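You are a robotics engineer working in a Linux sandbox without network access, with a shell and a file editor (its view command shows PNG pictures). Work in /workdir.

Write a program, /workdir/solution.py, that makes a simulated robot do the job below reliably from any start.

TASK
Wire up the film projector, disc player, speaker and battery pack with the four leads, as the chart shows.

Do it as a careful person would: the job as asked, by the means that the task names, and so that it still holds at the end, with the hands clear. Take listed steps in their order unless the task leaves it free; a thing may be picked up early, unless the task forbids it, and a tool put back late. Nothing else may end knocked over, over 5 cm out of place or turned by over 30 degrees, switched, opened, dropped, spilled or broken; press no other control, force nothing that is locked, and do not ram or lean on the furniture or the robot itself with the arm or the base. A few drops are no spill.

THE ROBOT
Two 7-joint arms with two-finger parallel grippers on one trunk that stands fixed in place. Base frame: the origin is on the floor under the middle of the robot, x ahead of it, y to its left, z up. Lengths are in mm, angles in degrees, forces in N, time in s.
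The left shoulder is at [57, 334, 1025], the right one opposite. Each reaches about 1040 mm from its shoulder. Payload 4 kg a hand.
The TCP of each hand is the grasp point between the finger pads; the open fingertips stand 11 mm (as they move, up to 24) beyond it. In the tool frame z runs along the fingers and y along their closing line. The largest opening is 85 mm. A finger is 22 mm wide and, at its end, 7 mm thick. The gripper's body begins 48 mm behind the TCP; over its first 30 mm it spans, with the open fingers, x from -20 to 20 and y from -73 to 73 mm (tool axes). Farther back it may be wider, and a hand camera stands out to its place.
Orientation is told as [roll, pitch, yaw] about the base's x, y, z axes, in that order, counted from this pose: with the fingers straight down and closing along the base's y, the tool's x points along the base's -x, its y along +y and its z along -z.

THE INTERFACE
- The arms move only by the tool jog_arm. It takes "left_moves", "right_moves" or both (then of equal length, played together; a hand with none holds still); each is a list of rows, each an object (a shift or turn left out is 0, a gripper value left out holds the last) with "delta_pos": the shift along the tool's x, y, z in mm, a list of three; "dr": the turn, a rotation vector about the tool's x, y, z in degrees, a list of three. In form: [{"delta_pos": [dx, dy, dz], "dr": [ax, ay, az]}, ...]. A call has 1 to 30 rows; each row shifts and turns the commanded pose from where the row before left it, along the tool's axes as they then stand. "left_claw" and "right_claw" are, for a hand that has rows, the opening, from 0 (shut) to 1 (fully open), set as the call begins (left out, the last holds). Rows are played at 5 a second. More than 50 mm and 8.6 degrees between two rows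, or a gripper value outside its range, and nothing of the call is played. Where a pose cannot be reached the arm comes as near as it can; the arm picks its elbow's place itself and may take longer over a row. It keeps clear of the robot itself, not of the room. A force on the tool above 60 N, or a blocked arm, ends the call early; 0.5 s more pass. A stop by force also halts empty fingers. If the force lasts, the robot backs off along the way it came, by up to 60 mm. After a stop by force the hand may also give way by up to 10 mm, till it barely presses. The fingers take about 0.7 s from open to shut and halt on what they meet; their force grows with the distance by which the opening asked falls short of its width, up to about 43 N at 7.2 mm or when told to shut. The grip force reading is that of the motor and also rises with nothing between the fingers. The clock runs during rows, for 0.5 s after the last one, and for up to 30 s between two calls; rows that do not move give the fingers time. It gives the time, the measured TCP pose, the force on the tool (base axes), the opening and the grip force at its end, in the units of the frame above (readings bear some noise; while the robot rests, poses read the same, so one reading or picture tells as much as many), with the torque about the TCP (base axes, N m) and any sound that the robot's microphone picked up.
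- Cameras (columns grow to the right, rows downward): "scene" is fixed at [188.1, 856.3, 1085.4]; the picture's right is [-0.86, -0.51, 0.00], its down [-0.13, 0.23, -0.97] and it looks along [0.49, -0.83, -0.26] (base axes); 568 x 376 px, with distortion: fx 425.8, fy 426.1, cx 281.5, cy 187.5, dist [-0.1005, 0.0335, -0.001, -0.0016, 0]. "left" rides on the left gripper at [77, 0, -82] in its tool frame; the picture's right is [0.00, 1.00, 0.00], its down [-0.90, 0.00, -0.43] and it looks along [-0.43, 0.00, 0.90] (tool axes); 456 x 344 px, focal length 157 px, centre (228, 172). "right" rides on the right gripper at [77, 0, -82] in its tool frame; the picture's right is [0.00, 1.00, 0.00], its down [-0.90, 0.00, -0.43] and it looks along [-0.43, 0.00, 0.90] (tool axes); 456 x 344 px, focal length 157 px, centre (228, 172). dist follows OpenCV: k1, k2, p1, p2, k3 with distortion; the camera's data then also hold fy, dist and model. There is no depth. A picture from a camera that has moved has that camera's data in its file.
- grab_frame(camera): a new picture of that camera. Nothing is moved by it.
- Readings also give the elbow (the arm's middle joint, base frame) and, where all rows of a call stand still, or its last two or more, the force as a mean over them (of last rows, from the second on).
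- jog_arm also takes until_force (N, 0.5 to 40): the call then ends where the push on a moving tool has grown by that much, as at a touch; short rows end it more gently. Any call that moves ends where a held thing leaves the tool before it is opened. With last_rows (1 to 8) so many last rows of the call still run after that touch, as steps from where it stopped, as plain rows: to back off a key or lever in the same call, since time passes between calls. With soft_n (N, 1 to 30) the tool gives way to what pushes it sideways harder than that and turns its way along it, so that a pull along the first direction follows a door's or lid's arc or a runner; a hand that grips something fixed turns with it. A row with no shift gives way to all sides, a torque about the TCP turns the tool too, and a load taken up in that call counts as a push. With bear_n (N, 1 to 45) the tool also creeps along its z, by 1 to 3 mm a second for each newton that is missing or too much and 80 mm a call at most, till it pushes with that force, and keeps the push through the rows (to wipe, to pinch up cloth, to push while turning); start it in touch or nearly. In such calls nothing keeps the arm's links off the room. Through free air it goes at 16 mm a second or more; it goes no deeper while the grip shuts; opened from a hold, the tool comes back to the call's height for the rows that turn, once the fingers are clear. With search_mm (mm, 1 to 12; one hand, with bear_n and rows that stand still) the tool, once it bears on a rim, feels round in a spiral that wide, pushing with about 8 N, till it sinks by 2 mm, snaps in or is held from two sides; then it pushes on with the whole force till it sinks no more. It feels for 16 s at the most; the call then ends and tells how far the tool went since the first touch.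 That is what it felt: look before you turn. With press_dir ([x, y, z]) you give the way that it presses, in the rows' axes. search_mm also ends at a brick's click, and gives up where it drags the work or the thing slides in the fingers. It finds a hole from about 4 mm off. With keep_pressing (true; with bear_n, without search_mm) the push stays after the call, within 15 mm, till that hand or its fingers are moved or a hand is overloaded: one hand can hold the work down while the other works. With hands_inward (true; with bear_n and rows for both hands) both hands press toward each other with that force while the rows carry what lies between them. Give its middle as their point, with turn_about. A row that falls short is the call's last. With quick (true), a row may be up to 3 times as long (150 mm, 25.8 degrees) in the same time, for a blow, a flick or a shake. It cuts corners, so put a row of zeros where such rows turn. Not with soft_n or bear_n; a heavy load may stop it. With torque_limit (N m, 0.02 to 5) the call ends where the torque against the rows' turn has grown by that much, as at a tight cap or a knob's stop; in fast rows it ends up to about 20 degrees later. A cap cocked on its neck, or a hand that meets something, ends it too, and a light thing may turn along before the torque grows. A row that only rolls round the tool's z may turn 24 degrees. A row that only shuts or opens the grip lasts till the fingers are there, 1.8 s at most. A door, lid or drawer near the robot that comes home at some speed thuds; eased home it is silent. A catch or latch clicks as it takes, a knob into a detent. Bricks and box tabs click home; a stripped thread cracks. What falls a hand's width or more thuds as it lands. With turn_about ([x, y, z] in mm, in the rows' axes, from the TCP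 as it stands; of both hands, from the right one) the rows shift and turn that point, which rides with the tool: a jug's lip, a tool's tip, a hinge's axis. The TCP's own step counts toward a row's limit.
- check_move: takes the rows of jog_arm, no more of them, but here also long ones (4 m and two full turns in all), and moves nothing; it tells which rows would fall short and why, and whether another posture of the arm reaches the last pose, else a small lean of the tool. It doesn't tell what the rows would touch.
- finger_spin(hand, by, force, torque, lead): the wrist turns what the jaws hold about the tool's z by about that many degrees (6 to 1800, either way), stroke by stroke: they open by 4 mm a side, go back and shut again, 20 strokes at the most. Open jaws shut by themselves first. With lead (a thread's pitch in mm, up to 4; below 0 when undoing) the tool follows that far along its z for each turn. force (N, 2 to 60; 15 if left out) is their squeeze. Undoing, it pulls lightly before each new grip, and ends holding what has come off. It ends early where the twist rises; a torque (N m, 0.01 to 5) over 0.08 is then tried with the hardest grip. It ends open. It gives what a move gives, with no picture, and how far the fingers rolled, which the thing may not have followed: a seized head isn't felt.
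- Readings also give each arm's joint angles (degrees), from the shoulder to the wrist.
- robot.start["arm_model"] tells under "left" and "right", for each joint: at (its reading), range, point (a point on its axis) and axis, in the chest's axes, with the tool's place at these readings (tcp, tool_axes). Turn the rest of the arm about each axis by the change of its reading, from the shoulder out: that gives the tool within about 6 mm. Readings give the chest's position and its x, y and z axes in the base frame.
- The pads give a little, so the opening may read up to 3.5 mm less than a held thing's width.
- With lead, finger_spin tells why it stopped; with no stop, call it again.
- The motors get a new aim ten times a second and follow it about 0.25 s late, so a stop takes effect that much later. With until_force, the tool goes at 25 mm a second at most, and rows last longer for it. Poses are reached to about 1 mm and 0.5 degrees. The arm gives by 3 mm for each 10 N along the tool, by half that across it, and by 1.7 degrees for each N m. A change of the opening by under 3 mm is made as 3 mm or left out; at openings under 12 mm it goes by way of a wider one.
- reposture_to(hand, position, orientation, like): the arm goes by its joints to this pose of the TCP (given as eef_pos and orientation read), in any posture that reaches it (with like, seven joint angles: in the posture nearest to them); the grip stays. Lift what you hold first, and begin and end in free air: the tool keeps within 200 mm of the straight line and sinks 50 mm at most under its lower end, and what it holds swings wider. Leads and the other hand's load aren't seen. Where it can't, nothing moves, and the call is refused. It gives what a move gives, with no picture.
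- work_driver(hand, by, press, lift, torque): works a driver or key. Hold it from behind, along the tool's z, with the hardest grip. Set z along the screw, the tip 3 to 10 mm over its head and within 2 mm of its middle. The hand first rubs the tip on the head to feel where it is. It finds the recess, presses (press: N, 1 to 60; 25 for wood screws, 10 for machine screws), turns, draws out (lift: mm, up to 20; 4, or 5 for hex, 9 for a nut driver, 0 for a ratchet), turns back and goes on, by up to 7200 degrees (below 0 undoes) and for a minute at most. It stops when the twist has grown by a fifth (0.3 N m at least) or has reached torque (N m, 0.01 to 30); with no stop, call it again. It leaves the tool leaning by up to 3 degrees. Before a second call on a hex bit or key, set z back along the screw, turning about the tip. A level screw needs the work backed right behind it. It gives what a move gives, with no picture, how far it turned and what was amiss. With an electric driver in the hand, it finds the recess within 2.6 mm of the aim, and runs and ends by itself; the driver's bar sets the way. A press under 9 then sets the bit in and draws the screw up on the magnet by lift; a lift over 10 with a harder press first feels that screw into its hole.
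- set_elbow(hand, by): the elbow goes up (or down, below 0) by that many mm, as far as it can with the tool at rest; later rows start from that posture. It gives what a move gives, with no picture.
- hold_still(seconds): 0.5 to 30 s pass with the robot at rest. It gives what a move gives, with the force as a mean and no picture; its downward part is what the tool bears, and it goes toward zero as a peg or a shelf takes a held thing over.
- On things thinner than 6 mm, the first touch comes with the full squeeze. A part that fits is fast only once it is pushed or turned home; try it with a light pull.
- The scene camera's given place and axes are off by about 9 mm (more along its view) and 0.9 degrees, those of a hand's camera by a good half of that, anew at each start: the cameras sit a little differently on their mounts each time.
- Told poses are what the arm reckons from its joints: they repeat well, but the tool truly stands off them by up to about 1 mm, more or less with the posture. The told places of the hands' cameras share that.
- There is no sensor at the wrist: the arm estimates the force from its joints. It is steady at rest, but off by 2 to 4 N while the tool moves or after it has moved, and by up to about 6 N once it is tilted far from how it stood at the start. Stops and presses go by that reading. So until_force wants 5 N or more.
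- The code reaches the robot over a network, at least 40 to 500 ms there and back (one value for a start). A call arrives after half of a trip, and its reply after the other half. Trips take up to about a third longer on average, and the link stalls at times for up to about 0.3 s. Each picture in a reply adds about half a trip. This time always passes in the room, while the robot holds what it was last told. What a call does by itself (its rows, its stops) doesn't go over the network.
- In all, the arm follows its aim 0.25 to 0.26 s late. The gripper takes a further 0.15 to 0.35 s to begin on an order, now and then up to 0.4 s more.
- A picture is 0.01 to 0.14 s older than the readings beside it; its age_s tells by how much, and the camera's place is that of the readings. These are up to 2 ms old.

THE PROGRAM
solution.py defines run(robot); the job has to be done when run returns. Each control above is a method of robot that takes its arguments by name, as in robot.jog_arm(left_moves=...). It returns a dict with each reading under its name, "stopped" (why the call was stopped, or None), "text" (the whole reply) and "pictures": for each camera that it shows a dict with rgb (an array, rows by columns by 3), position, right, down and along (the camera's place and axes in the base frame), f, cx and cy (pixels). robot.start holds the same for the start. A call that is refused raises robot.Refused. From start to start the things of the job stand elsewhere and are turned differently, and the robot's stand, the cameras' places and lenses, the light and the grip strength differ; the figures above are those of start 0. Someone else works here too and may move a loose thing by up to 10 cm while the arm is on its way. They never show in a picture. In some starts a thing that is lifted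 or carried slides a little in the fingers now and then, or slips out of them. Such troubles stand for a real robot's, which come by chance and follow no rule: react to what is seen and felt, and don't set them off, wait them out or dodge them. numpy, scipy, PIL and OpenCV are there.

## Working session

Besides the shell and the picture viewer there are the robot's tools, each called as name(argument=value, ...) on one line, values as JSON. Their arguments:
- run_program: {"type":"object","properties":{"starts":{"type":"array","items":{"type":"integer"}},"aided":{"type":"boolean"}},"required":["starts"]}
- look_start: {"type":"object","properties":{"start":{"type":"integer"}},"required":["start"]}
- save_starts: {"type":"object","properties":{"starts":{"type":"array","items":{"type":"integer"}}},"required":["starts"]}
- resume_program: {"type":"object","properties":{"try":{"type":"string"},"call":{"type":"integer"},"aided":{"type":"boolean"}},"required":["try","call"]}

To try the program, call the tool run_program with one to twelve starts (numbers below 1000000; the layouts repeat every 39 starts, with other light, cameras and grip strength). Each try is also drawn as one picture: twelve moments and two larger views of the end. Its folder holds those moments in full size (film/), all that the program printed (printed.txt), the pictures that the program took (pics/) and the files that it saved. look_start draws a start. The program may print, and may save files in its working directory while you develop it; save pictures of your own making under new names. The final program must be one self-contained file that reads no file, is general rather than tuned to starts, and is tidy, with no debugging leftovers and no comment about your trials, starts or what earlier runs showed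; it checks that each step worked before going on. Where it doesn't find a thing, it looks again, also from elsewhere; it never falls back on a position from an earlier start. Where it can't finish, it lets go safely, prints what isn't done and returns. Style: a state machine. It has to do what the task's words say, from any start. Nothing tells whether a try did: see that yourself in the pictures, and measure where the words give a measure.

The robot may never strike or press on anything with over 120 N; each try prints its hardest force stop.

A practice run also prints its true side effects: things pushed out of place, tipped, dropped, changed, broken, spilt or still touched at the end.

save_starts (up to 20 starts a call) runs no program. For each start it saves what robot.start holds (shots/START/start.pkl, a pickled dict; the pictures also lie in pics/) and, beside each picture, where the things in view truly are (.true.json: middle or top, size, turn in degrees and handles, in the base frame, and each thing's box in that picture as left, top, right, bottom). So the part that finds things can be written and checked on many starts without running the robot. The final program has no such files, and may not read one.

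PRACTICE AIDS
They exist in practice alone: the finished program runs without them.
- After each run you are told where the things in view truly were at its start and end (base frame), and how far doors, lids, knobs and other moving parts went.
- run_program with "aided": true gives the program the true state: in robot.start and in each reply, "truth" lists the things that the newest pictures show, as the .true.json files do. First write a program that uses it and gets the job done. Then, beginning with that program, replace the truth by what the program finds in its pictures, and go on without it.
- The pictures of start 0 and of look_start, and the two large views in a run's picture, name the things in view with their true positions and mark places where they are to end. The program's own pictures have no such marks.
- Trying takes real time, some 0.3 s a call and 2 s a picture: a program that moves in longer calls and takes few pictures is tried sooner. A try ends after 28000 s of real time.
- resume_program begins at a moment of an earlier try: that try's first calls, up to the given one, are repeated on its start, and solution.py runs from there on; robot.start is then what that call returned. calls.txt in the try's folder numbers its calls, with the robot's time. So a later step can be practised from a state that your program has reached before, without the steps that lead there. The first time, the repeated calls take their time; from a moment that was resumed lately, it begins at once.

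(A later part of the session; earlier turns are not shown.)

```bash
cd /workdir && wc -l src/*.py && cat src/07_job.py
```

```text
  250 src/01_head.py
   59 src/02_view.py
  199 src/03_devices.py
  273 src/04_plugs.py
  182 src/05_arm.py
  187 src/06_grasp.py
  734 src/07_job.py
 1884 total
# ---------------------------------------------------------------------------------------------
# The job
# ---------------------------------------------------------------------------------------------


class State(enum.Enum):
    SURVEY = enum.auto()         # find the devices
    CALIBRATE = enum.auto()      # find how the cameras sit on the hands
    CHOOSE = enum.auto()         # find the next plug
    CLEAR = enum.auto()          # find one that is in the way of other leads
    APPROACH = enum.auto()       # look at it closely and plan the grasp
    GRIP = enum.auto()
    SIGHT = enum.auto()          # carry it to its socket and line it up
    PUSH = enum.auto()
    RELEASE = enum.auto()
    LAY_DOWN = enum.auto()       # put it where it can be taken well
    RECOVER = enum.auto()        # come free after a hand or a cord has caught on something
    INSPECT = enum.auto()        # look whether each plug sits in its socket
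    RESEAT = enum.auto()         # press home one that may not be fast
    FINISH = enum.auto()
    DONE = enum.auto()


class Snag(Exception):
    """A move was stopped on its way."""


@dataclass
class Errand:
    """One plug on its way to one socket."""
    plug: Plug
    socket: Socket
    arm: Arm = None
    mate: Plug = None            # the lead's other plug, if that is loose too
    is_in_way: bool = False      # whether the plug is only to be moved aside for now
    spot: np.ndarray = None      # where it is laid if it doesn't go to its socket
    grasp: Grasp = None
    taken_at: Pose = None        # the hand's pose at the grip
    held: Pose = None            # the plug in the tool frame
    picture: HoldPicture = None  # taken just after the grip
    offset: tuple = (0.0, 0.0)   # where the next push aims: to the left of and above the socket's middle
    misses: int = 0              # pushes that were off the socket's hole

    def apart(self, points):
        """How far to the side of its mate the plug would be at these points; below zero once it has passed it."""
        if not self.mate:
            return np.inf
        return (points[..., 1] - self.mate.middle[1]) * np.sign(self.plug.middle[1] - self.mate.middle[1])


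class Job:
    MOST_ERRANDS = 50
    MOST_SETBACKS = 15                               # for one socket
    MOST_SNAGS = 10
    SNAG_FORCE = 14.0
    CARRY_HEIGHT = 62.0
    MOST_MISSES = 4                                  # with one grip
    OFFSETS = ((0, -1.6), (0, 1.6), (1.8, 0), (-1.8, 0), (0, -3.2))      # tried in turn after misses
    ROCKING = (0.5, 1, 0.5, 0, -0.5, -1, -0.5, 0)    # heights that a plug which goes hard is taken through

    def __init__(self, robot):
        self.robot = robot
        self.left, self.right = Arm(robot, "left"), Arm(robot, "right")
        self.bench = Bench()
        self.errand = None
        self.errands = self.snags = 0
        self.setbacks = collections.Counter()        # by socket
        self.clearings = collections.Counter()       # by socket: how often its plug was to be moved aside
        self.cleared = set()                         # the leads whose way is free
        self.last_seen = {}                          # by lead: the y of its loose plugs
        self.duds = []                               # what looked like plugs from afar, but not from near
        self.failed_grips = []                       # the purpose and the place of each, since the last good one
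        self.offsets = {socket: itertools.cycle(self.OFFSETS) for socket in SOCKETS}
        self.latched = set()                         # the sockets whose plug was heard to snap home
        self.strained = set()                        # those of them whose plug may have been pulled out since
        self.reseats = collections.Counter()         # by socket, since a loose plug was last taken

    def run(self):
        state = State.SURVEY
        while state is not State.DONE:
            try:
                state = getattr(self, state.name.lower())()
            except Snag:
                state = State.RECOVER
            except self.robot.Refused as refusal:
                print(f"A call was refused: {refusal}")
                state = State.DONE if state is State.FINISH else State.FINISH
            if "pop" in self.left.sounds + self.right.sounds:
                self.strained |= self.latched
            self.left.sounds = self.right.sounds = ""

    # ----- getting about

    def other(self, arm):
        return self.right if arm is self.left else self.left

    def arms_for(self, y):
        """Both arms, the one that is better placed for work at y first."""
        return (self.left, self.right) if y > 0 else (self.right, self.left)

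    def way(self, arm, start, goal):
        """Goals that lead from start to goal round the devices."""
        least = min(8.0, self.bench.room(start, arm.opening) - 1, self.bench.room(goal, arm.opening) - 1)
        for back, up in ((0, 0), (0, 50), (50, 30), (50, 100), (110, 60), (0, 200), (110, 200)):
            shift = np.array([-back, 0, up])
            goals = [arm.within_reach(pose.plus(shift)) for pose in (start, goal) if back or up] + [goal]
            poses = [pose for a, b in itertools.pairwise([start, *goals]) for pose in arm.line(a, b, 15, 10)]
            if all(self.bench.room(pose, arm.opening) > least for pose in poses):
                break
        return goals

    @property
    def is_holding(self):
        return bool(self.errand and self.errand.grasp and self.errand.held)

    def go(self, arm, *goals, **options):
        """Moves a hand; with a plug in it slowly, so that it stops where something holds it back."""
        if self.is_holding:
            options.update(step=25, until_force=self.SNAG_FORCE)
        there = arm.move(*goals, **options)
        if arm.reading["stopped"]:
            raise Snag
        return there

    def travel(self, arm, goal, **options):
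        other = self.other(arm)
        if arm.side * (goal.origin[1] - other.aim.origin[1]) < 400:
            self.park(other)
        return self.go(arm, *self.way(arm, arm.aim, arm.within_reach(goal)), **options)

    def park(self, arm):
        goal = hand_pose(420, arm.side * 560, arm.table + 250)
        if np.linalg.norm(arm.aim.origin - goal.origin) > 10:
            arm.move(*self.way(arm, arm.aim, goal), step=48)

    def look_from(self, arm, hand, **options):
        self.travel(arm, hand, **options)
        return arm.look()

    def look_down(self, arm, x, y, heights):
        """Looks at a place from as steeply above as the devices and the arm's length allow."""
        stands = [(up, ahead) for up in heights for ahead in (40, 15, -10)] + [(heights[-1], -40), (heights[-1], -80)]
        for (up, ahead), lean in itertools.product(stands, (0, 12, 24)):
            hand = hand_pose(x + ahead + 0.8 * lean, y, arm.table + up + lean, 0, lean)
            if arm.is_near(hand) and self.bench.room(hand, 40) > 12:
                break
        return self.look_from(arm, hand, opening=40)

    def facing(self, arm, device, back, left, up, yaw, lean):
        """A hand that looks at a point of a device's face from that far back, and clear of the others."""
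        face = self.bench.face(device, arm)
        hand = hand_pose(*face.outer((0, left, up)), yaw, lean).plus(euler(0, 0, yaw) @ (-back, 0, 0))
        while self.bench.room(hand, arm.opening) < 20:
            hand = hand.plus((-10, 0, 0))
        return hand

    # ----- the devices

    def survey(self):
        first_look = {self.left: (BATTERY, PLAYER), self.right: (SPEAKER, PROJECTOR)}
        for attempt, (x, y, z, lean) in enumerate(((500, 270, 930, 28), (490, 150, 920, 32), (490, 390, 920, 32),
                                                   (490, 0, 950, 28), (430, 270, 980, 25))):
            for arm in (self.left, self.right):
                missing = [d for d in (DEVICES if attempt else first_look[arm]) if d not in self.bench.faces]
                if missing:
                    view = self.look_from(arm, hand_pose(x, arm.side * y, z, 0, lean))
                    self.spot_devices(view, missing)
                    self.confirm_devices(arm, [d for d in missing if d in self.bench.faces])
            if len(self.bench.faces) == len(DEVICES):
                return State.CALIBRATE
        print("Not found:", ", ".join(d.name for d in DEVICES if d not in self.bench.faces))
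        return State.FINISH

    def spot_devices(self, view, devices):
        for device in devices:
            y = view.camera.origin[1]
            places = grid(span(590, 850, 7), span(y - 420, y + 420, 5), (TABLE_GUESS,), (-4, 4))
            for known, face in self.bench.faces.items():
                beside = abs(places[:, 1] - face.origin[1]) > (known.width + device.width) / 2
                places = places[beside & (abs(places[:, 0] - face.origin[0]) < 120)]
            if len(places):
                face, score = search_face(view, device, places)
                if score > 0.6:
                    self.bench.faces[device] = face

    def confirm_devices(self, arm, devices):
        """Forgets those whose sockets don't show from near."""
        for device in devices:
            if not self.locate(arm, device, least=max(1, len(device.sockets) - 1)):
                del self.bench.faces[device]

    def spot_again(self, device):
        """Looks from afar whether a device has been moved."""
        arm = self.arms_for(self.bench.faces[device].origin[1])[0]
        face = self.bench.face(device, arm)
        view = self.look_from(arm, self.facing(arm, device, 200, 0, 180, 0, 28))
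        shifts = grid(span(-110, 110, 6), span(-110, 110, 5), (0,), span(-24, 24, 8))
        found, score = search_face(view, device, shifts + (*face.origin, 0))
        if score > 0.6 and np.linalg.norm(found.origin - face.origin) > 15:
            self.bench.faces[device] = found

    def locate(self, arm, device, least=1):
        """Measures a device anew by its strip and by at least so many empty sockets, from elsewhere if need be."""
        sockets = self.bench.empty(device)
        middle = np.mean([socket.offset for socket in sockets] or [0])
        for back, left, up, yaw in ((100, 0, 115, 0), (90, 45, 100, 15), (90, -45, 100, -15)):
            view = self.look_from(arm, self.facing(arm, device, back, middle + left, up, yaw, 35))
            face = self.bench.face(device, arm)
            for reach in (0, 110):
                if reach:
                    shifts = grid(span(-reach, reach, 6), span(-reach, reach, 5), (0,), (-8, 0, 8))
                    face, _ = search_face(view, device, shifts + (*face.origin, 0))
                found, seen = refine_face(view, device, sockets, face, reach=22)
                pattern, likeness = search_face(view, device, np.array([[*found.origin, found.yaw]]))
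                if len(seen) >= least and likeness > 0.5 and (seen or np.linalg.norm(pattern.origin - found.origin) < 6):
                    self.bench.faces[device] = found
                    return True
        return False

    def calibrate(self):
        stands = ((90, 120, 0, 35), (75, 90, -25, 30), (75, 90, 25, 30), (60, 110, 0, 45), (60, 62, 0, 10), (45, 56, 0, 20))
        for arm, device, lefts in ((self.right, PROJECTOR, (0, -125, 60)), (self.left, BATTERY, (0, 120, -110))):
            sightings, seams, error = [], [], np.inf
            for left, (back, up, yaw, lean) in itertools.product(lefts, stands):
                view = self.look_from(arm, self.facing(arm, device, back, left, up, yaw, lean))
                for near in DEVICES:
                    face = self.bench.face(near, arm)
                    if abs(face.origin[1] - view.hand.origin[1]) < near.width / 2 + 130:
                        holes = find_holes(view, self.bench.empty(near), face, reach=22 if error > 1.5 else 12)
                        sightings += [(view, socket, pixel) for socket, pixel in holes.items()]
                if error < 1.5 and not seams:
                    seams = self.look_at_seam(arm)
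                if len(sightings) > 3:
                    arm.mount, arm.table, faces, error = calibrate(sightings, seams, self.bench.faces)
                    counts = collections.Counter(socket.device for _, socket, _ in sightings)
                    self.bench.faces.update({d: face for d, face in faces.items() if counts[d] > 3})
                if error < 0.4 and seams:
                    break
            if error > 1.5:
                print(f"The {arm.name} camera could not be calibrated.")
                return State.FINISH
        return State.CHOOSE

    @staticmethod
    def look_at_seam(arm):
        arm.set_opening(0)
        view = arm.look()
        arm.set_opening(FULL_OPENING)
        pixel = find_seam(view)
        return [] if pixel is None else [(view, pixel)]

    # ----- from the table into the fingers

    def open_sockets(self, colour=None):
        return [socket for socket in CHART.get(colour, WIRED) if socket not in self.bench.filled]

    def rank(self, socket):
        """What keeps failing waits."""
        return self.setbacks[socket] // 3, next(k for k, stage in enumerate(STAGES) if socket in stage)

    def open_leads(self):
        """The leads that have a loose plug, in the order of their turns."""
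        return list({socket.kind.colour: None for socket in sorted(self.open_sockets(), key=self.rank)})

    def choose(self):
        self.errand = None
        if not self.open_sockets():
            return State.INSPECT
        self.errands += 1
        if self.errands > self.MOST_ERRANDS or all(self.setbacks[s] >= self.MOST_SETBACKS for s in self.open_sockets()):
            return State.FINISH
        colour, *later = self.open_leads()
        if later and colour not in self.cleared:
            return State.CLEAR
        errands = self.errands_for(colour, self.search(colour))
        if not errands:
            print(f"No loose {colour} plug is in sight.")
            self.setbacks.update(self.open_sockets(colour) * (1 if self.duds else 3))
            self.duds = []
            return State.INSPECT
        self.errand = min(errands, key=lambda errand: self.rank(errand.socket))
        return State.APPROACH

    def clear(self):
        """Finds a plug that a lead which comes before it would drag along, or hang over.

        One that lies under such a lead stays, for lifting it would twist the two together.
        """
        colours = self.open_leads()
        errands = {colour: self.errands_for(colour, self.search(colour)) for colour in colours}
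        courses = {colour: np.vstack([errand.plug.seen_in.course(errand.plug, 160) for errand in errands[colour]])
                   for colour in colours if errands[colour]}
        for turn, colour in enumerate(colours):
< truncated lines 303-449 >
...      arm.move(hand.plus(self.CARRY_HEIGHT * UP))
            return self.dud(f"the fingers shut to {width} mm")
        errand.taken_at = hand
        errand.held = hand.plus(arm.pose.origin - hand.origin).inverse() @ errand.plug.pose
        self.duds = []
        self.reseats.clear()
        if footing.purpose is Purpose.PLUG_IN:
            self.note_hold()
        arm.move(hand.plus(8 * UP), step=8)
        if footing.purpose is not Purpose.TUG:
            self.go(arm, hand.plus(self.CARRY_HEIGHT * UP))
        return State.SIGHT if footing.purpose is Purpose.PLUG_IN else State.LAY_DOWN

    def note_hold(self):
        """Notes how the plug lies in the fingers, which have centred it and lined it up."""
        errand, hand = self.errand, self.errand.arm.pose
        ahead = np.cross(hand.axes[:, 1], UP)
        origin = hand.outer(hand.inner(errand.plug.pose.origin) * (1, 0, 1))
        errand.held = hand.inverse() @ Pose(origin, np.stack([ahead, hand.axes[:, 1], np.cross(ahead, hand.axes[:, 1])], 1))
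        errand.picture = self.hold_picture()

    def hold_picture(self):
        arm = self.errand.arm
        return HoldPicture(self.bench.leads_in(arm.look(), arm), Plug(self.errand.plug.kind, arm.pose @ self.errand.held))

    def still_holds(self):
        footing, opening = self.errand.grasp.footing, self.errand.arm.opening
        return 1.5 < opening < footing.width if footing.purpose is Purpose.TUG else abs(opening - footing.width) < 1.8

    # ----- from the fingers into the socket

    def holding(self, gap, left=0.0, up=0.0, pitch=0.0):
        """The hand's pose with the pin's end that far before its socket."""
        errand = self.errand
        pose = self.bench.seat(errand.socket, errand.arm).moved(-gap - errand.plug.kind.pin, left, up)
        return pose.turned((0, pitch, 0)) @ errand.held.inverse()

    def sight(self):
        errand, arm, socket = self.errand, self.errand.arm, self.errand.socket
        aside = np.copysign(46 + 1.4 * socket.kind.width, self.bench.seat(socket, arm).inner(arm.pose.origin)[1])
        self.travel(arm, self.holding(66, aside, 20, pitch=20))
        self.failed_grips = []
        if not self.still_holds():
            return self.dropped()
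        if abs(errand.picture.slides(self.hold_picture())).max() > (2.5 if errand.misses else 4.5):
            print(f"{socket}: the plug has slid in the fingers")
            return State.LAY_DOWN
        if not (self.sees_socket(self.holding(50, aside, 34, pitch=-5), 26, 3.0) or self.locate(arm, socket.device)):
            print(f"{socket}: the socket doesn't show")
            return State.LAY_DOWN
        self.sees_socket(self.holding(16), 5, 2.5)
        return State.PUSH if self.still_holds() else self.dropped()

    def sees_socket(self, hand, reach, border):
        """Looks from there for the errand's socket, and notes where its device stands."""
        arm, socket = self.errand.arm, self.errand.socket
        view = self.look_from(arm, hand)
        face, seen = refine_face(view, socket.device, self.bench.empty(socket.device),
                                 self.bench.face(socket.device, arm), reach, border)
        if socket in seen:
            self.bench.faces[socket.device] = face
        return socket in seen

    def let_go(self):
        self.errand.arm.set_opening(self.errand.grasp.footing.width + 12)
        self.errand.held = None

    def dropped(self):
        arm = self.errand.arm
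        self.last_seen[self.errand.plug.kind.colour] = arm.pose.origin[1]
        self.let_go()
        arm.move(arm.aim.plus((-10, 0, 30)))
        return self.set_back("the plug has slipped out of the fingers")

    def push(self):
        errand, arm = self.errand, self.errand.arm
        start = self.holding(2.5, *errand.offset)
        arm.move(start, step=8)
        arm.settle(start)
        depth, _ = self.press(start, rock=1.7, most_force=23, most_depth=errand.plug.kind.pin + 40)
        if errand.socket in self.latched or depth > 4:
            return State.RELEASE
        print(f"{errand.socket}: the plug has missed the hole")
        arm.move(self.holding(14), step=6)
        if not self.still_holds():
            return self.dropped()
        errand.misses += 1
        errand.offset = next(self.offsets[errand.socket])
        return State.SIGHT if errand.misses < self.MOST_MISSES else State.LAY_DOWN

    def depth(self):
        """How far the held plug's pin is in its socket."""
        errand, arm = self.errand, self.errand.arm
        return self.bench.seat(errand.socket, arm).inner(arm.pose.outer(errand.held.origin))[0] + errand.plug.kind.pin

    def press(self, start, rock, most_force, most_depth):
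        """Pushes the plug on from start until it snaps home. Gives how deep it went and the hardest push.

        Once it is in the hole and goes hard it is rocked up and down, so that it can't stay cocked.
        """
        errand, arm = self.errand, self.errand.arm
        ahead = self.bench.seat(errand.socket, arm).axes[:, 0]
        lifts = itertools.cycle(rock * np.array(self.ROCKING))
        arm.sounds, steps, line, spare = arm.sounds.replace("snap", ""), [], start, len(self.ROCKING)
        while spare and len(steps) < 50 and "snap" not in arm.sounds:
            depth, push = self.depth(), -arm.force @ ahead
            on_rim = depth < 2.5 and any(depth - then < 0.5 and push - before > 12 for then, before in steps)
            steps.append((depth, push))
            if on_rim or depth > most_depth or np.linalg.norm(arm.force + push * ahead) > 22:
                break
            advance = 3.0
            if depth > 2.5 and push > 12:
                line, advance = start.plus(next(lifts) * UP), 1.5
            if max(push, 1.1 * (arm.aim.origin - arm.pose.origin) @ ahead) > most_force:
                advance, spare = 0.0, spare - 1
            if not self.steer(line, advance, sag=0.2 * advance * (push > 4)):
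                break
        arm.play(arm.route([arm.pose], step=8))                              # takes the load off the arm
        if "snap" in arm.sounds:
            self.latched.add(errand.socket)
            self.strained.discard(errand.socket)
        return self.depth(), max(push for _, push in steps)

    def steer(self, line, advance, sag):
        """Sets the arm's aim ahead, and takes out what the yielding arm lets the plug stray from its line."""
        arm, front = self.errand.arm, self.errand.held.origin
        axes = self.bench.seat(self.errand.socket, arm).axes
        for step in ((advance, 0, sag), (0, 0, 0)):
            stray = (arm.pose.outer(front) - line.outer(front) - 0.2 * arm.force) @ axes * (0, 1, 1)
            if "snap" not in arm.sounds and (any(step) or abs(stray).max() > 0.6):
                aim = arm.aim.plus(axes @ (step - 0.75 * stray))
                straight = aim.turned(0.4 * arm.pose.turn_to(line))
                if not arm.play([straight.plus(aim.outer(front) - straight.outer(front))] * 2):
                    return False
        return True

    def release(self):
        errand, arm, device = self.errand, self.errand.arm, self.errand.socket.device
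        given = self.depth() - errand.plug.kind.pin                          # by a device that has slid back
        if given > 1.5 and errand.socket in self.latched:
            self.bench.faces[device] = self.bench.faces[device].moved(given)
        axes = self.bench.faces[device].axes
        self.let_go()
        arm.move(arm.aim.plus(axes @ (-4, 0, 25)), arm.aim.plus(axes @ (-20, 0, 60)), step=30)
        self.bench.filled.add(errand.socket)
        if errand.socket not in self.latched:
            print(f"{errand.socket}: the plug hasn't snapped home")
            self.errand = Errand(None, errand.socket, arm)
            return State.RESEAT
        print(f"{errand.socket}: plugged in")
        return State.CHOOSE

    def lay_down(self):
        errand, arm, footing = self.errand, self.errand.arm, self.errand.grasp.footing
        if footing.purpose is Purpose.TUG:
            hand = errand.taken_at.plus(footing.pull(errand.plug, errand.spot))
            self.go(arm, hand.plus(8 * UP))
        else:
            if footing.purpose is Purpose.PLUG_IN:
                held = Plug(errand.plug.kind, arm.pose @ errand.held, seen_in=self.bench.leads_in(arm.look(), arm))
                errand.spot = self.spot_on_way(held)
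            hand = errand.grasp.laid(errand.plug, errand.spot, arm) @ errand.held.inverse()
            tips = hand.outer(grid((-FINGER_HALF, FINGER_HALF), (0,), (finger_reach(footing.width),)))
            hand = hand.plus(max(1.0, arm.table + 2.0 - tips[:, 2].min()) * UP)
            while self.bench.room(hand, footing.width + 12) < 6:
                hand = hand.plus((-8, 0, 0))
            if not self.travel(arm, hand.plus(self.CARRY_HEIGHT * UP)):
                raise Snag
        self.put_down(hand)
        self.failed_grips = []
        self.last_seen[errand.plug.kind.colour] += (errand.spot[1] - errand.plug.middle[1]) / 2
        if errand.is_in_way:
            print(f"{errand.socket}: the plug is moved out of the other leads' way")
            return State.CHOOSE
        return self.set_back("the plug is laid down to be taken anew")

    def put_down(self, hand):
        """Lowers the hand to that pose, lets go and rises."""
        arm = self.errand.arm
        arm.move(hand.plus(8 * UP), hand, step=8, until_force=8)
        self.let_go()
        arm.move(arm.aim.plus(self.CARRY_HEIGHT * UP), step=30)

    def put_back(self):
        """Lays the held plug where it was taken from."""
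        arm, hand = self.errand.arm, self.errand.taken_at
        height = np.clip(arm.pose.origin[2] - hand.origin[2], 8, self.CARRY_HEIGHT)
        arm.move(*self.way(arm, arm.aim, hand.plus(height * UP)), step=25, until_force=self.SNAG_FORCE + 6)
        self.put_down(arm.aim.plus((hand.origin[2] + 2 - arm.aim.origin[2]) * UP))

    def recover(self):
        self.snags += 1
        if self.snags > self.MOST_SNAGS:
            return State.FINISH
        if self.is_holding and not self.still_holds():
            return self.dropped()
        if self.is_holding:
            self.put_back()
        if self.errand:
            self.set_back("the hand or the cord has caught on something")
        self.errand = None
        for arm in (self.left, self.right):
            arm.move(arm.aim.plus((min(0.0, 470 - arm.aim.origin[0]), 0, max(0.0, arm.table + 180 - arm.aim.origin[2]))))
        if not self.errands:
            return State.SURVEY
        for device in DEVICES:
            self.spot_again(device)
        return State.INSPECT

    # ----- the end

    def inspect(self):
        for device in sorted(DEVICES, key=lambda device: self.bench.faces[device].origin[1]):
            arm = self.arms_for(self.bench.faces[device].origin[1])[0]
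            self.locate(arm, device, least=0)
            for socket in (socket for socket in WIRED if socket.device is device):
                plug = self.seated_plug(arm, socket)
                if socket in self.latched:
                    doubtful = socket in self.strained or \
                        not (self.is_home(plug, self.bench.seat(socket, arm)) or self.reseats[socket])
                else:
                    doubtful = (plug or socket in self.bench.filled) and self.reseats[socket] < 3
                if doubtful:
                    self.errand = Errand(None, socket, arm)
                    return State.RESEAT
        return State.CHOOSE if self.open_sockets() else State.FINISH

    def seated_plug(self, arm, socket):
        """The plug that shows in the socket from above, or None."""
        expected = Plug(socket.kind, self.bench.seat(socket, arm))
        view = self.look_down(arm, *expected.middle[:2], (150,))
        plug = fit_plug(self.bench.leads_in(view, arm, with_plugs=False), expected, (10, 2, 2))
        along, aside, _ = expected.pose.inner(plug.pose.origin)
        in_line = abs(aside) < 8 and abs(wrap(plug.pose.yaw - expected.pose.yaw)) < 30
        return plug if plug.score > 0.55 and in_line and -socket.kind.pin - 5 < along < 12 else None

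    @staticmethod
    def is_home(plug, seat):
        return plug and seat.inner(plug.pose.origin)[0] > -4.5 and abs(wrap(plug.pose.yaw - seat.yaw)) < 7

    def reseat(self):
        """Takes a plug that is in its socket by its sleeve, where the fingers can't slip, and presses it home."""
        errand, arm, socket = self.errand, self.errand.arm, self.errand.socket
        self.reseats[socket] += 1
        self.strained.discard(socket)
        self.bench.filled.add(socket)
        self.locate(arm, socket.device, least=0)
        seat = self.bench.seat(socket, arm)
        errand.plug = self.seated_plug(arm, socket) or Plug(socket.kind, seat.moved(-3))
        self.bench.filled.remove(socket)
        straight = seat.moved(min(0.0, seat.inner(errand.plug.pose.origin)[0]))
        held = next((held for held in sleeve_grips(socket.kind, arm.side)
                     if has_room_for_sleeve(straight @ held.inverse(), self.bench)
                     and arm.can_reach([straight @ held.inverse()])), None)
        if held is None:
            self.bench.filled.add(socket)
            return self.set_back("there is no room to press the plug home")
        start = straight @ held.inverse()
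        hand = start.plus(errand.plug.sleeve - Plug(socket.kind, straight).sleeve)
        self.travel(arm, hand.moved(z=-45), opening=SLEEVE_OPENING)
        arm.move(hand, step=10, until_force=14)
        arm.set_opening(0)
        is_in = arm.opening > CORD + 0.6
        if is_in:
            errand.held = held
            start = start.plus(1.2 * (socket not in self.latched) * UP)      # a plug that isn't fast hangs down
            arm.move(start, step=4)
            _, push = self.press(start, rock=2.8, most_force=36, most_depth=self.depth() + 24)
            is_in = "snap" in arm.sounds or push > 8
        arm.set_opening(SLEEVE_OPENING)
        arm.move(arm.aim.moved(z=-55), step=20)
        if not is_in:
            self.latched.discard(socket)
            return self.set_back("the plug isn't in the socket")
        self.bench.filled.add(socket)
        print(f"{socket}: pressed home" if socket in self.latched else f"{socket}: the plug still hasn't snapped home")
        return State.CHOOSE

    def finish(self):
        if self.is_holding:
            self.put_back()
        for arm in (self.left, self.right):
            if arm.opening < SLEEVE_OPENING - 5:
                arm.set_opening(SLEEVE_OPENING)
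            self.park(arm)
        for socket in WIRED:
            if socket not in self.latched:
                print(f"Not done: {socket}", "holds a plug that may not be fast" if socket in self.bench.filled else "is empty")
        if self.latched == set(WIRED):
            print("All four leads are plugged in.")
        return State.DONE


def run(robot):
    Job(robot).run()
```

```bash
cd /workdir && sed -n 288,456p src/07_job.py
```

```text
        """
        colours = self.open_leads()
        errands = {colour: self.errands_for(colour, self.search(colour)) for colour in colours}
        courses = {colour: np.vstack([errand.plug.seen_in.course(errand.plug, 160) for errand in errands[colour]])
                   for colour in colours if errands[colour]}
        for turn, colour in enumerate(colours):
            earlier = [other for other in colours[:turn] if other in courses and other != LONG_LEAD]
            loops = [self.bench.loop(other, self.left) for other in earlier]
            for errand in errands[colour]:
                plug = errand.plug
                on_lead = any(plug.overlaps(courses[other]) for other in earlier)
                in_loop = any(outline_distance(point, loop) < 22 for loop in loops for point in (plug.middle, plug.pose.origin))
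                if (on_lead or in_loop) and self.clearings[errand.socket] < 2 and not plug.seen_in.is_under(plug):
                    mate = next((other for other in errands[colour] if other is not errand and on_lead), None)
                    return self.move_aside(errand, mate, loops + [courses[other] for other in courses if other != colour])
        self.cleared.add(colours[0])
        return State.CHOOSE

    def move_aside(self, errand, mate, outlines):
        """Plans to move a plug out of the outlines; given its mate, towards that, which may have to make room first."""
        apart = mate.plug.middle[1] - errand.plug.middle[1] if mate else 0.0
        if mate and abs(apart) < 150 and not self.clearings[mate.socket]:
            errand = mate
        x, y, _ = errand.plug.middle
        errand.spot = Clutter(errand.plug, self.bench).free_spot(errand, x, y + 75 * np.sign(apart), outlines)
        errand.is_in_way, self.errand = True, errand
        self.clearings[errand.socket] += 1
        return State.APPROACH

    def search(self, colour):
        """The loose plugs of a lead, looked for from one place after the other."""
        sockets, front = self.open_sockets(colour), self.bench.front
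        row = [face.origin[1] for face in self.bench.faces.values()]
        likely = self.last_seen.pop(colour, np.mean([self.bench.seat(s, self.left).origin[1] for s in CHART[colour]]))
        ys = [likely, *sorted(span(min(row) - 120, max(row) + 160, 230), key=lambda y: abs(y - likely))]
        plugs = []
        for count, ((back, lean), y) in enumerate(itertools.product(((145, 10), (45, 0), (220, 0)), ys), 1):
            arm = self.arms_for(y)[0]
            view = self.look_from(arm, hand_pose(front - back, y, arm.table + 150, 0, lean))
            xs, ys_near = front + np.arange(-340, 70, 2.0), y + np.arange(-270, 271, 2.0)
            kinds = {socket.kind for socket in sockets}
            plugs = distinct(plugs + find_plugs(self.bench.leads_in(view, arm), kinds, xs, ys_near, self.duds))
            if sum(plug.score > 0.72 or count >= len(ys) for plug in plugs) >= len(sockets):
                break
        plugs = sorted(plugs[:len(sockets)], key=lambda plug: -plug.middle[1])
        if plugs:
            self.last_seen[colour] = np.mean([plug.middle[1] for plug in plugs])
        return plugs

    def errands_for(self, colour, plugs):
        """Pairs the plugs, given from left to right, with sockets; the best errand first."""
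        seats = {socket: self.bench.seat(socket, self.left).origin for socket in self.open_sockets(colour)}
        if len(plugs) == len(seats) and len({socket.kind for socket in seats}) == 1:
            pairs = zip(plugs, sorted(seats, key=lambda socket: -seats[socket][1]))
        else:
            pairs = [(plug, min((socket for socket in seats if socket.kind is plug.kind),
                                key=lambda socket: abs(seats[socket][1] - plug.middle[1]))) for plug in plugs]

        def cost(errand):
            """A short way is best, but a plug that is carried past its mate twists the cord into a loop."""
            seat = seats[errand.socket]
            return np.linalg.norm(seat - errand.plug.middle) + 5 * max(0, 60 - errand.apart(seat))

        return sorted((Errand(plug, socket, mate=next((other for other in plugs if other is not plug), None))
                       for plug, socket in pairs), key=cost)

    def set_back(self, reason):
        print(f"{self.errand.socket}: {reason}")
        self.setbacks[self.errand.socket] += 1
        return State.CHOOSE

    def dud(self, reason):
        self.duds.append(self.errand.plug)
        return self.set_back(reason)

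    def arms_for_errand(self):
        errand, plug = self.errand, self.errand.plug
        end = errand.spot if errand.is_in_way else self.bench.seat(errand.socket, self.left).origin
        yaw = plug.pose.yaw if abs(plug.pose.yaw) < MOST_YAW else wrap(plug.pose.yaw + 180)
        arms = self.arms_for((plug.middle[1] + end[1]) / 2 + 1.5 * yaw)
        return [arm for arm in arms if arm.side * plug.middle[1] > -260]

    def spot_on_way(self, plug):
        """A free spot for the errand's plug, a little nearer to its socket, or else out from under a cord."""
        (x, y, _), clutter = plug.middle, Clutter(plug, self.bench)
        if is_covered(plug, clutter):
            return clutter.free_spot(self.errand, x - 90, y)
        socket_y = self.bench.seat(self.errand.socket, self.left).origin[1]
        return clutter.free_spot(self.errand, self.bench.front - 110, np.clip(socket_y, y - 60, y + 60))

    def approach(self):
        errand = self.errand
        if not errand.is_in_way:
            errand.spot = self.spot_on_way(errand.plug)
        if not self.look_closely():
            return self.dud("the plug isn't where it seemed to be")
        footings = [footing for footing in free_footings(errand.plug, Clutter(errand.plug, self.bench), errand.spot)
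                    if not any(purpose is footing.purpose and np.linalg.norm(point - footing.point(errand.plug)) < 8
                               for purpose, point in self.failed_grips)]
        for purpose, arm in itertools.product(Purpose, self.arms_for_errand()):
            if purpose is Purpose.PLUG_IN and \
                    (errand.is_in_way or arm.side * self.bench.seat(errand.socket, arm).origin[1] < -220):
                continue
            grasps = grasps_for(errand, [footing for footing in footings if footing.purpose is purpose], arm, self.bench)
            for grasp, first, last in itertools.islice(grasps, 3 if purpose is Purpose.PLUG_IN else 12):
                if arm.can_reach([first, last]):
                    errand.arm, errand.grasp = arm, grasp
                    return State.GRIP
        self.failed_grips = []
        return self.set_back("there is no room for the fingers at the plug")

    def look_closely(self):
        """Whether the errand's plug shows from above at its place. Notes its place and its kind more exactly."""
        errand, (x, y, _) = self.errand, self.errand.plug.middle
        arms = self.arms_for_errand()
        arm = next((arm for arm in arms if arm.is_near(hand_pose(x + 30, y, arm.table + 110, 0, 24))), arms[0])
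        leads = self.bench.leads_in(self.look_down(arm, x, y, (85, 150)), arm)
        sockets = {socket.kind: socket for socket in (*self.open_sockets(errand.plug.kind.colour), errand.socket)}
        near = np.arange(-70, 71, 2.0)
        for found in find_plugs(leads, sockets, x + near, y + near, self.duds):
            if np.linalg.norm(found.middle - errand.plug.middle) < 13:
                errand.plug, errand.socket = found, sockets[found.kind]
                return True
        return False

    def grip(self):
        errand, arm, footing = self.errand, self.errand.arm, self.errand.grasp.footing
        self.failed_grips.append((footing.purpose, footing.point(errand.plug)))
        if not self.travel(arm, errand.grasp.hand(errand.plug, arm).plus(48 * UP), opening=footing.opening):
            return self.set_back("the hand doesn't get over the plug")
        if footing.purpose is not Purpose.TUG:
            lying = errand.plug.pose.plus((arm.table - errand.plug.seen_in.table) * UP)
            plug = fit_plug(self.bench.leads_in(arm.look(), arm), replace(errand.plug, pose=lying), (4, 4, 6))
            if plug.score < 0.55 or np.linalg.norm(plug.middle - errand.plug.middle) > 7:
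                return self.dud("the plug isn't where it seemed to be")
            errand.plug = plug
        hand = errand.grasp.hand(errand.plug, arm)
        arm.move(hand.plus(14 * UP), step=18)
        arm.settle(hand.plus(14 * UP))
        arm.play([arm.aim.plus(-7 * UP), arm.aim.plus(-14 * UP)])
        if arm.force[2] > 12 or abs(arm.pose.origin[2] - hand.origin[2]) > 2.5:
            arm.move(hand.plus(self.CARRY_HEIGHT * UP))
            return self.set_back("the fingers came down on something")
        arm.set_opening(0)
        kind = errand.plug.kind
        if not self.still_holds() and footing.purpose is not Purpose.TUG and \
                kind.height - 1.5 < arm.opening < np.hypot(kind.width, kind.height) + 1:
            footing = replace(footing, purpose=Purpose.SHIFT, width=arm.opening)      # a twisted cord has rolled the plug
            errand.grasp = replace(errand.grasp, footing=footing)
        if not self.still_holds():
            width = arm.opening
            arm.set_opening(footing.opening)
            arm.move(hand.plus(self.CARRY_HEIGHT * UP))
            return self.dud(f"the fingers shut to {width} mm")
        errand.taken_at = hand
        errand.held = hand.plus(arm.pose.origin - hand.origin).inverse() @ errand.plug.pose
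        self.duds = []
        self.reseats.clear()
        if footing.purpose is Purpose.PLUG_IN:
            self.note_hold()
        arm.move(hand.plus(8 * UP), step=8)
        if footing.purpose is not Purpose.TUG:
            self.go(arm, hand.plus(self.CARRY_HEIGHT * UP))
        return State.SIGHT if footing.purpose is Purpose.PLUG_IN else State.LAY_DOWN

    def note_hold(self):
        """Notes how the plug lies in the fingers, which have centred it and lined it up."""
        errand, hand = self.errand, self.errand.arm.pose
        ahead = np.cross(hand.axes[:, 1], UP)
```

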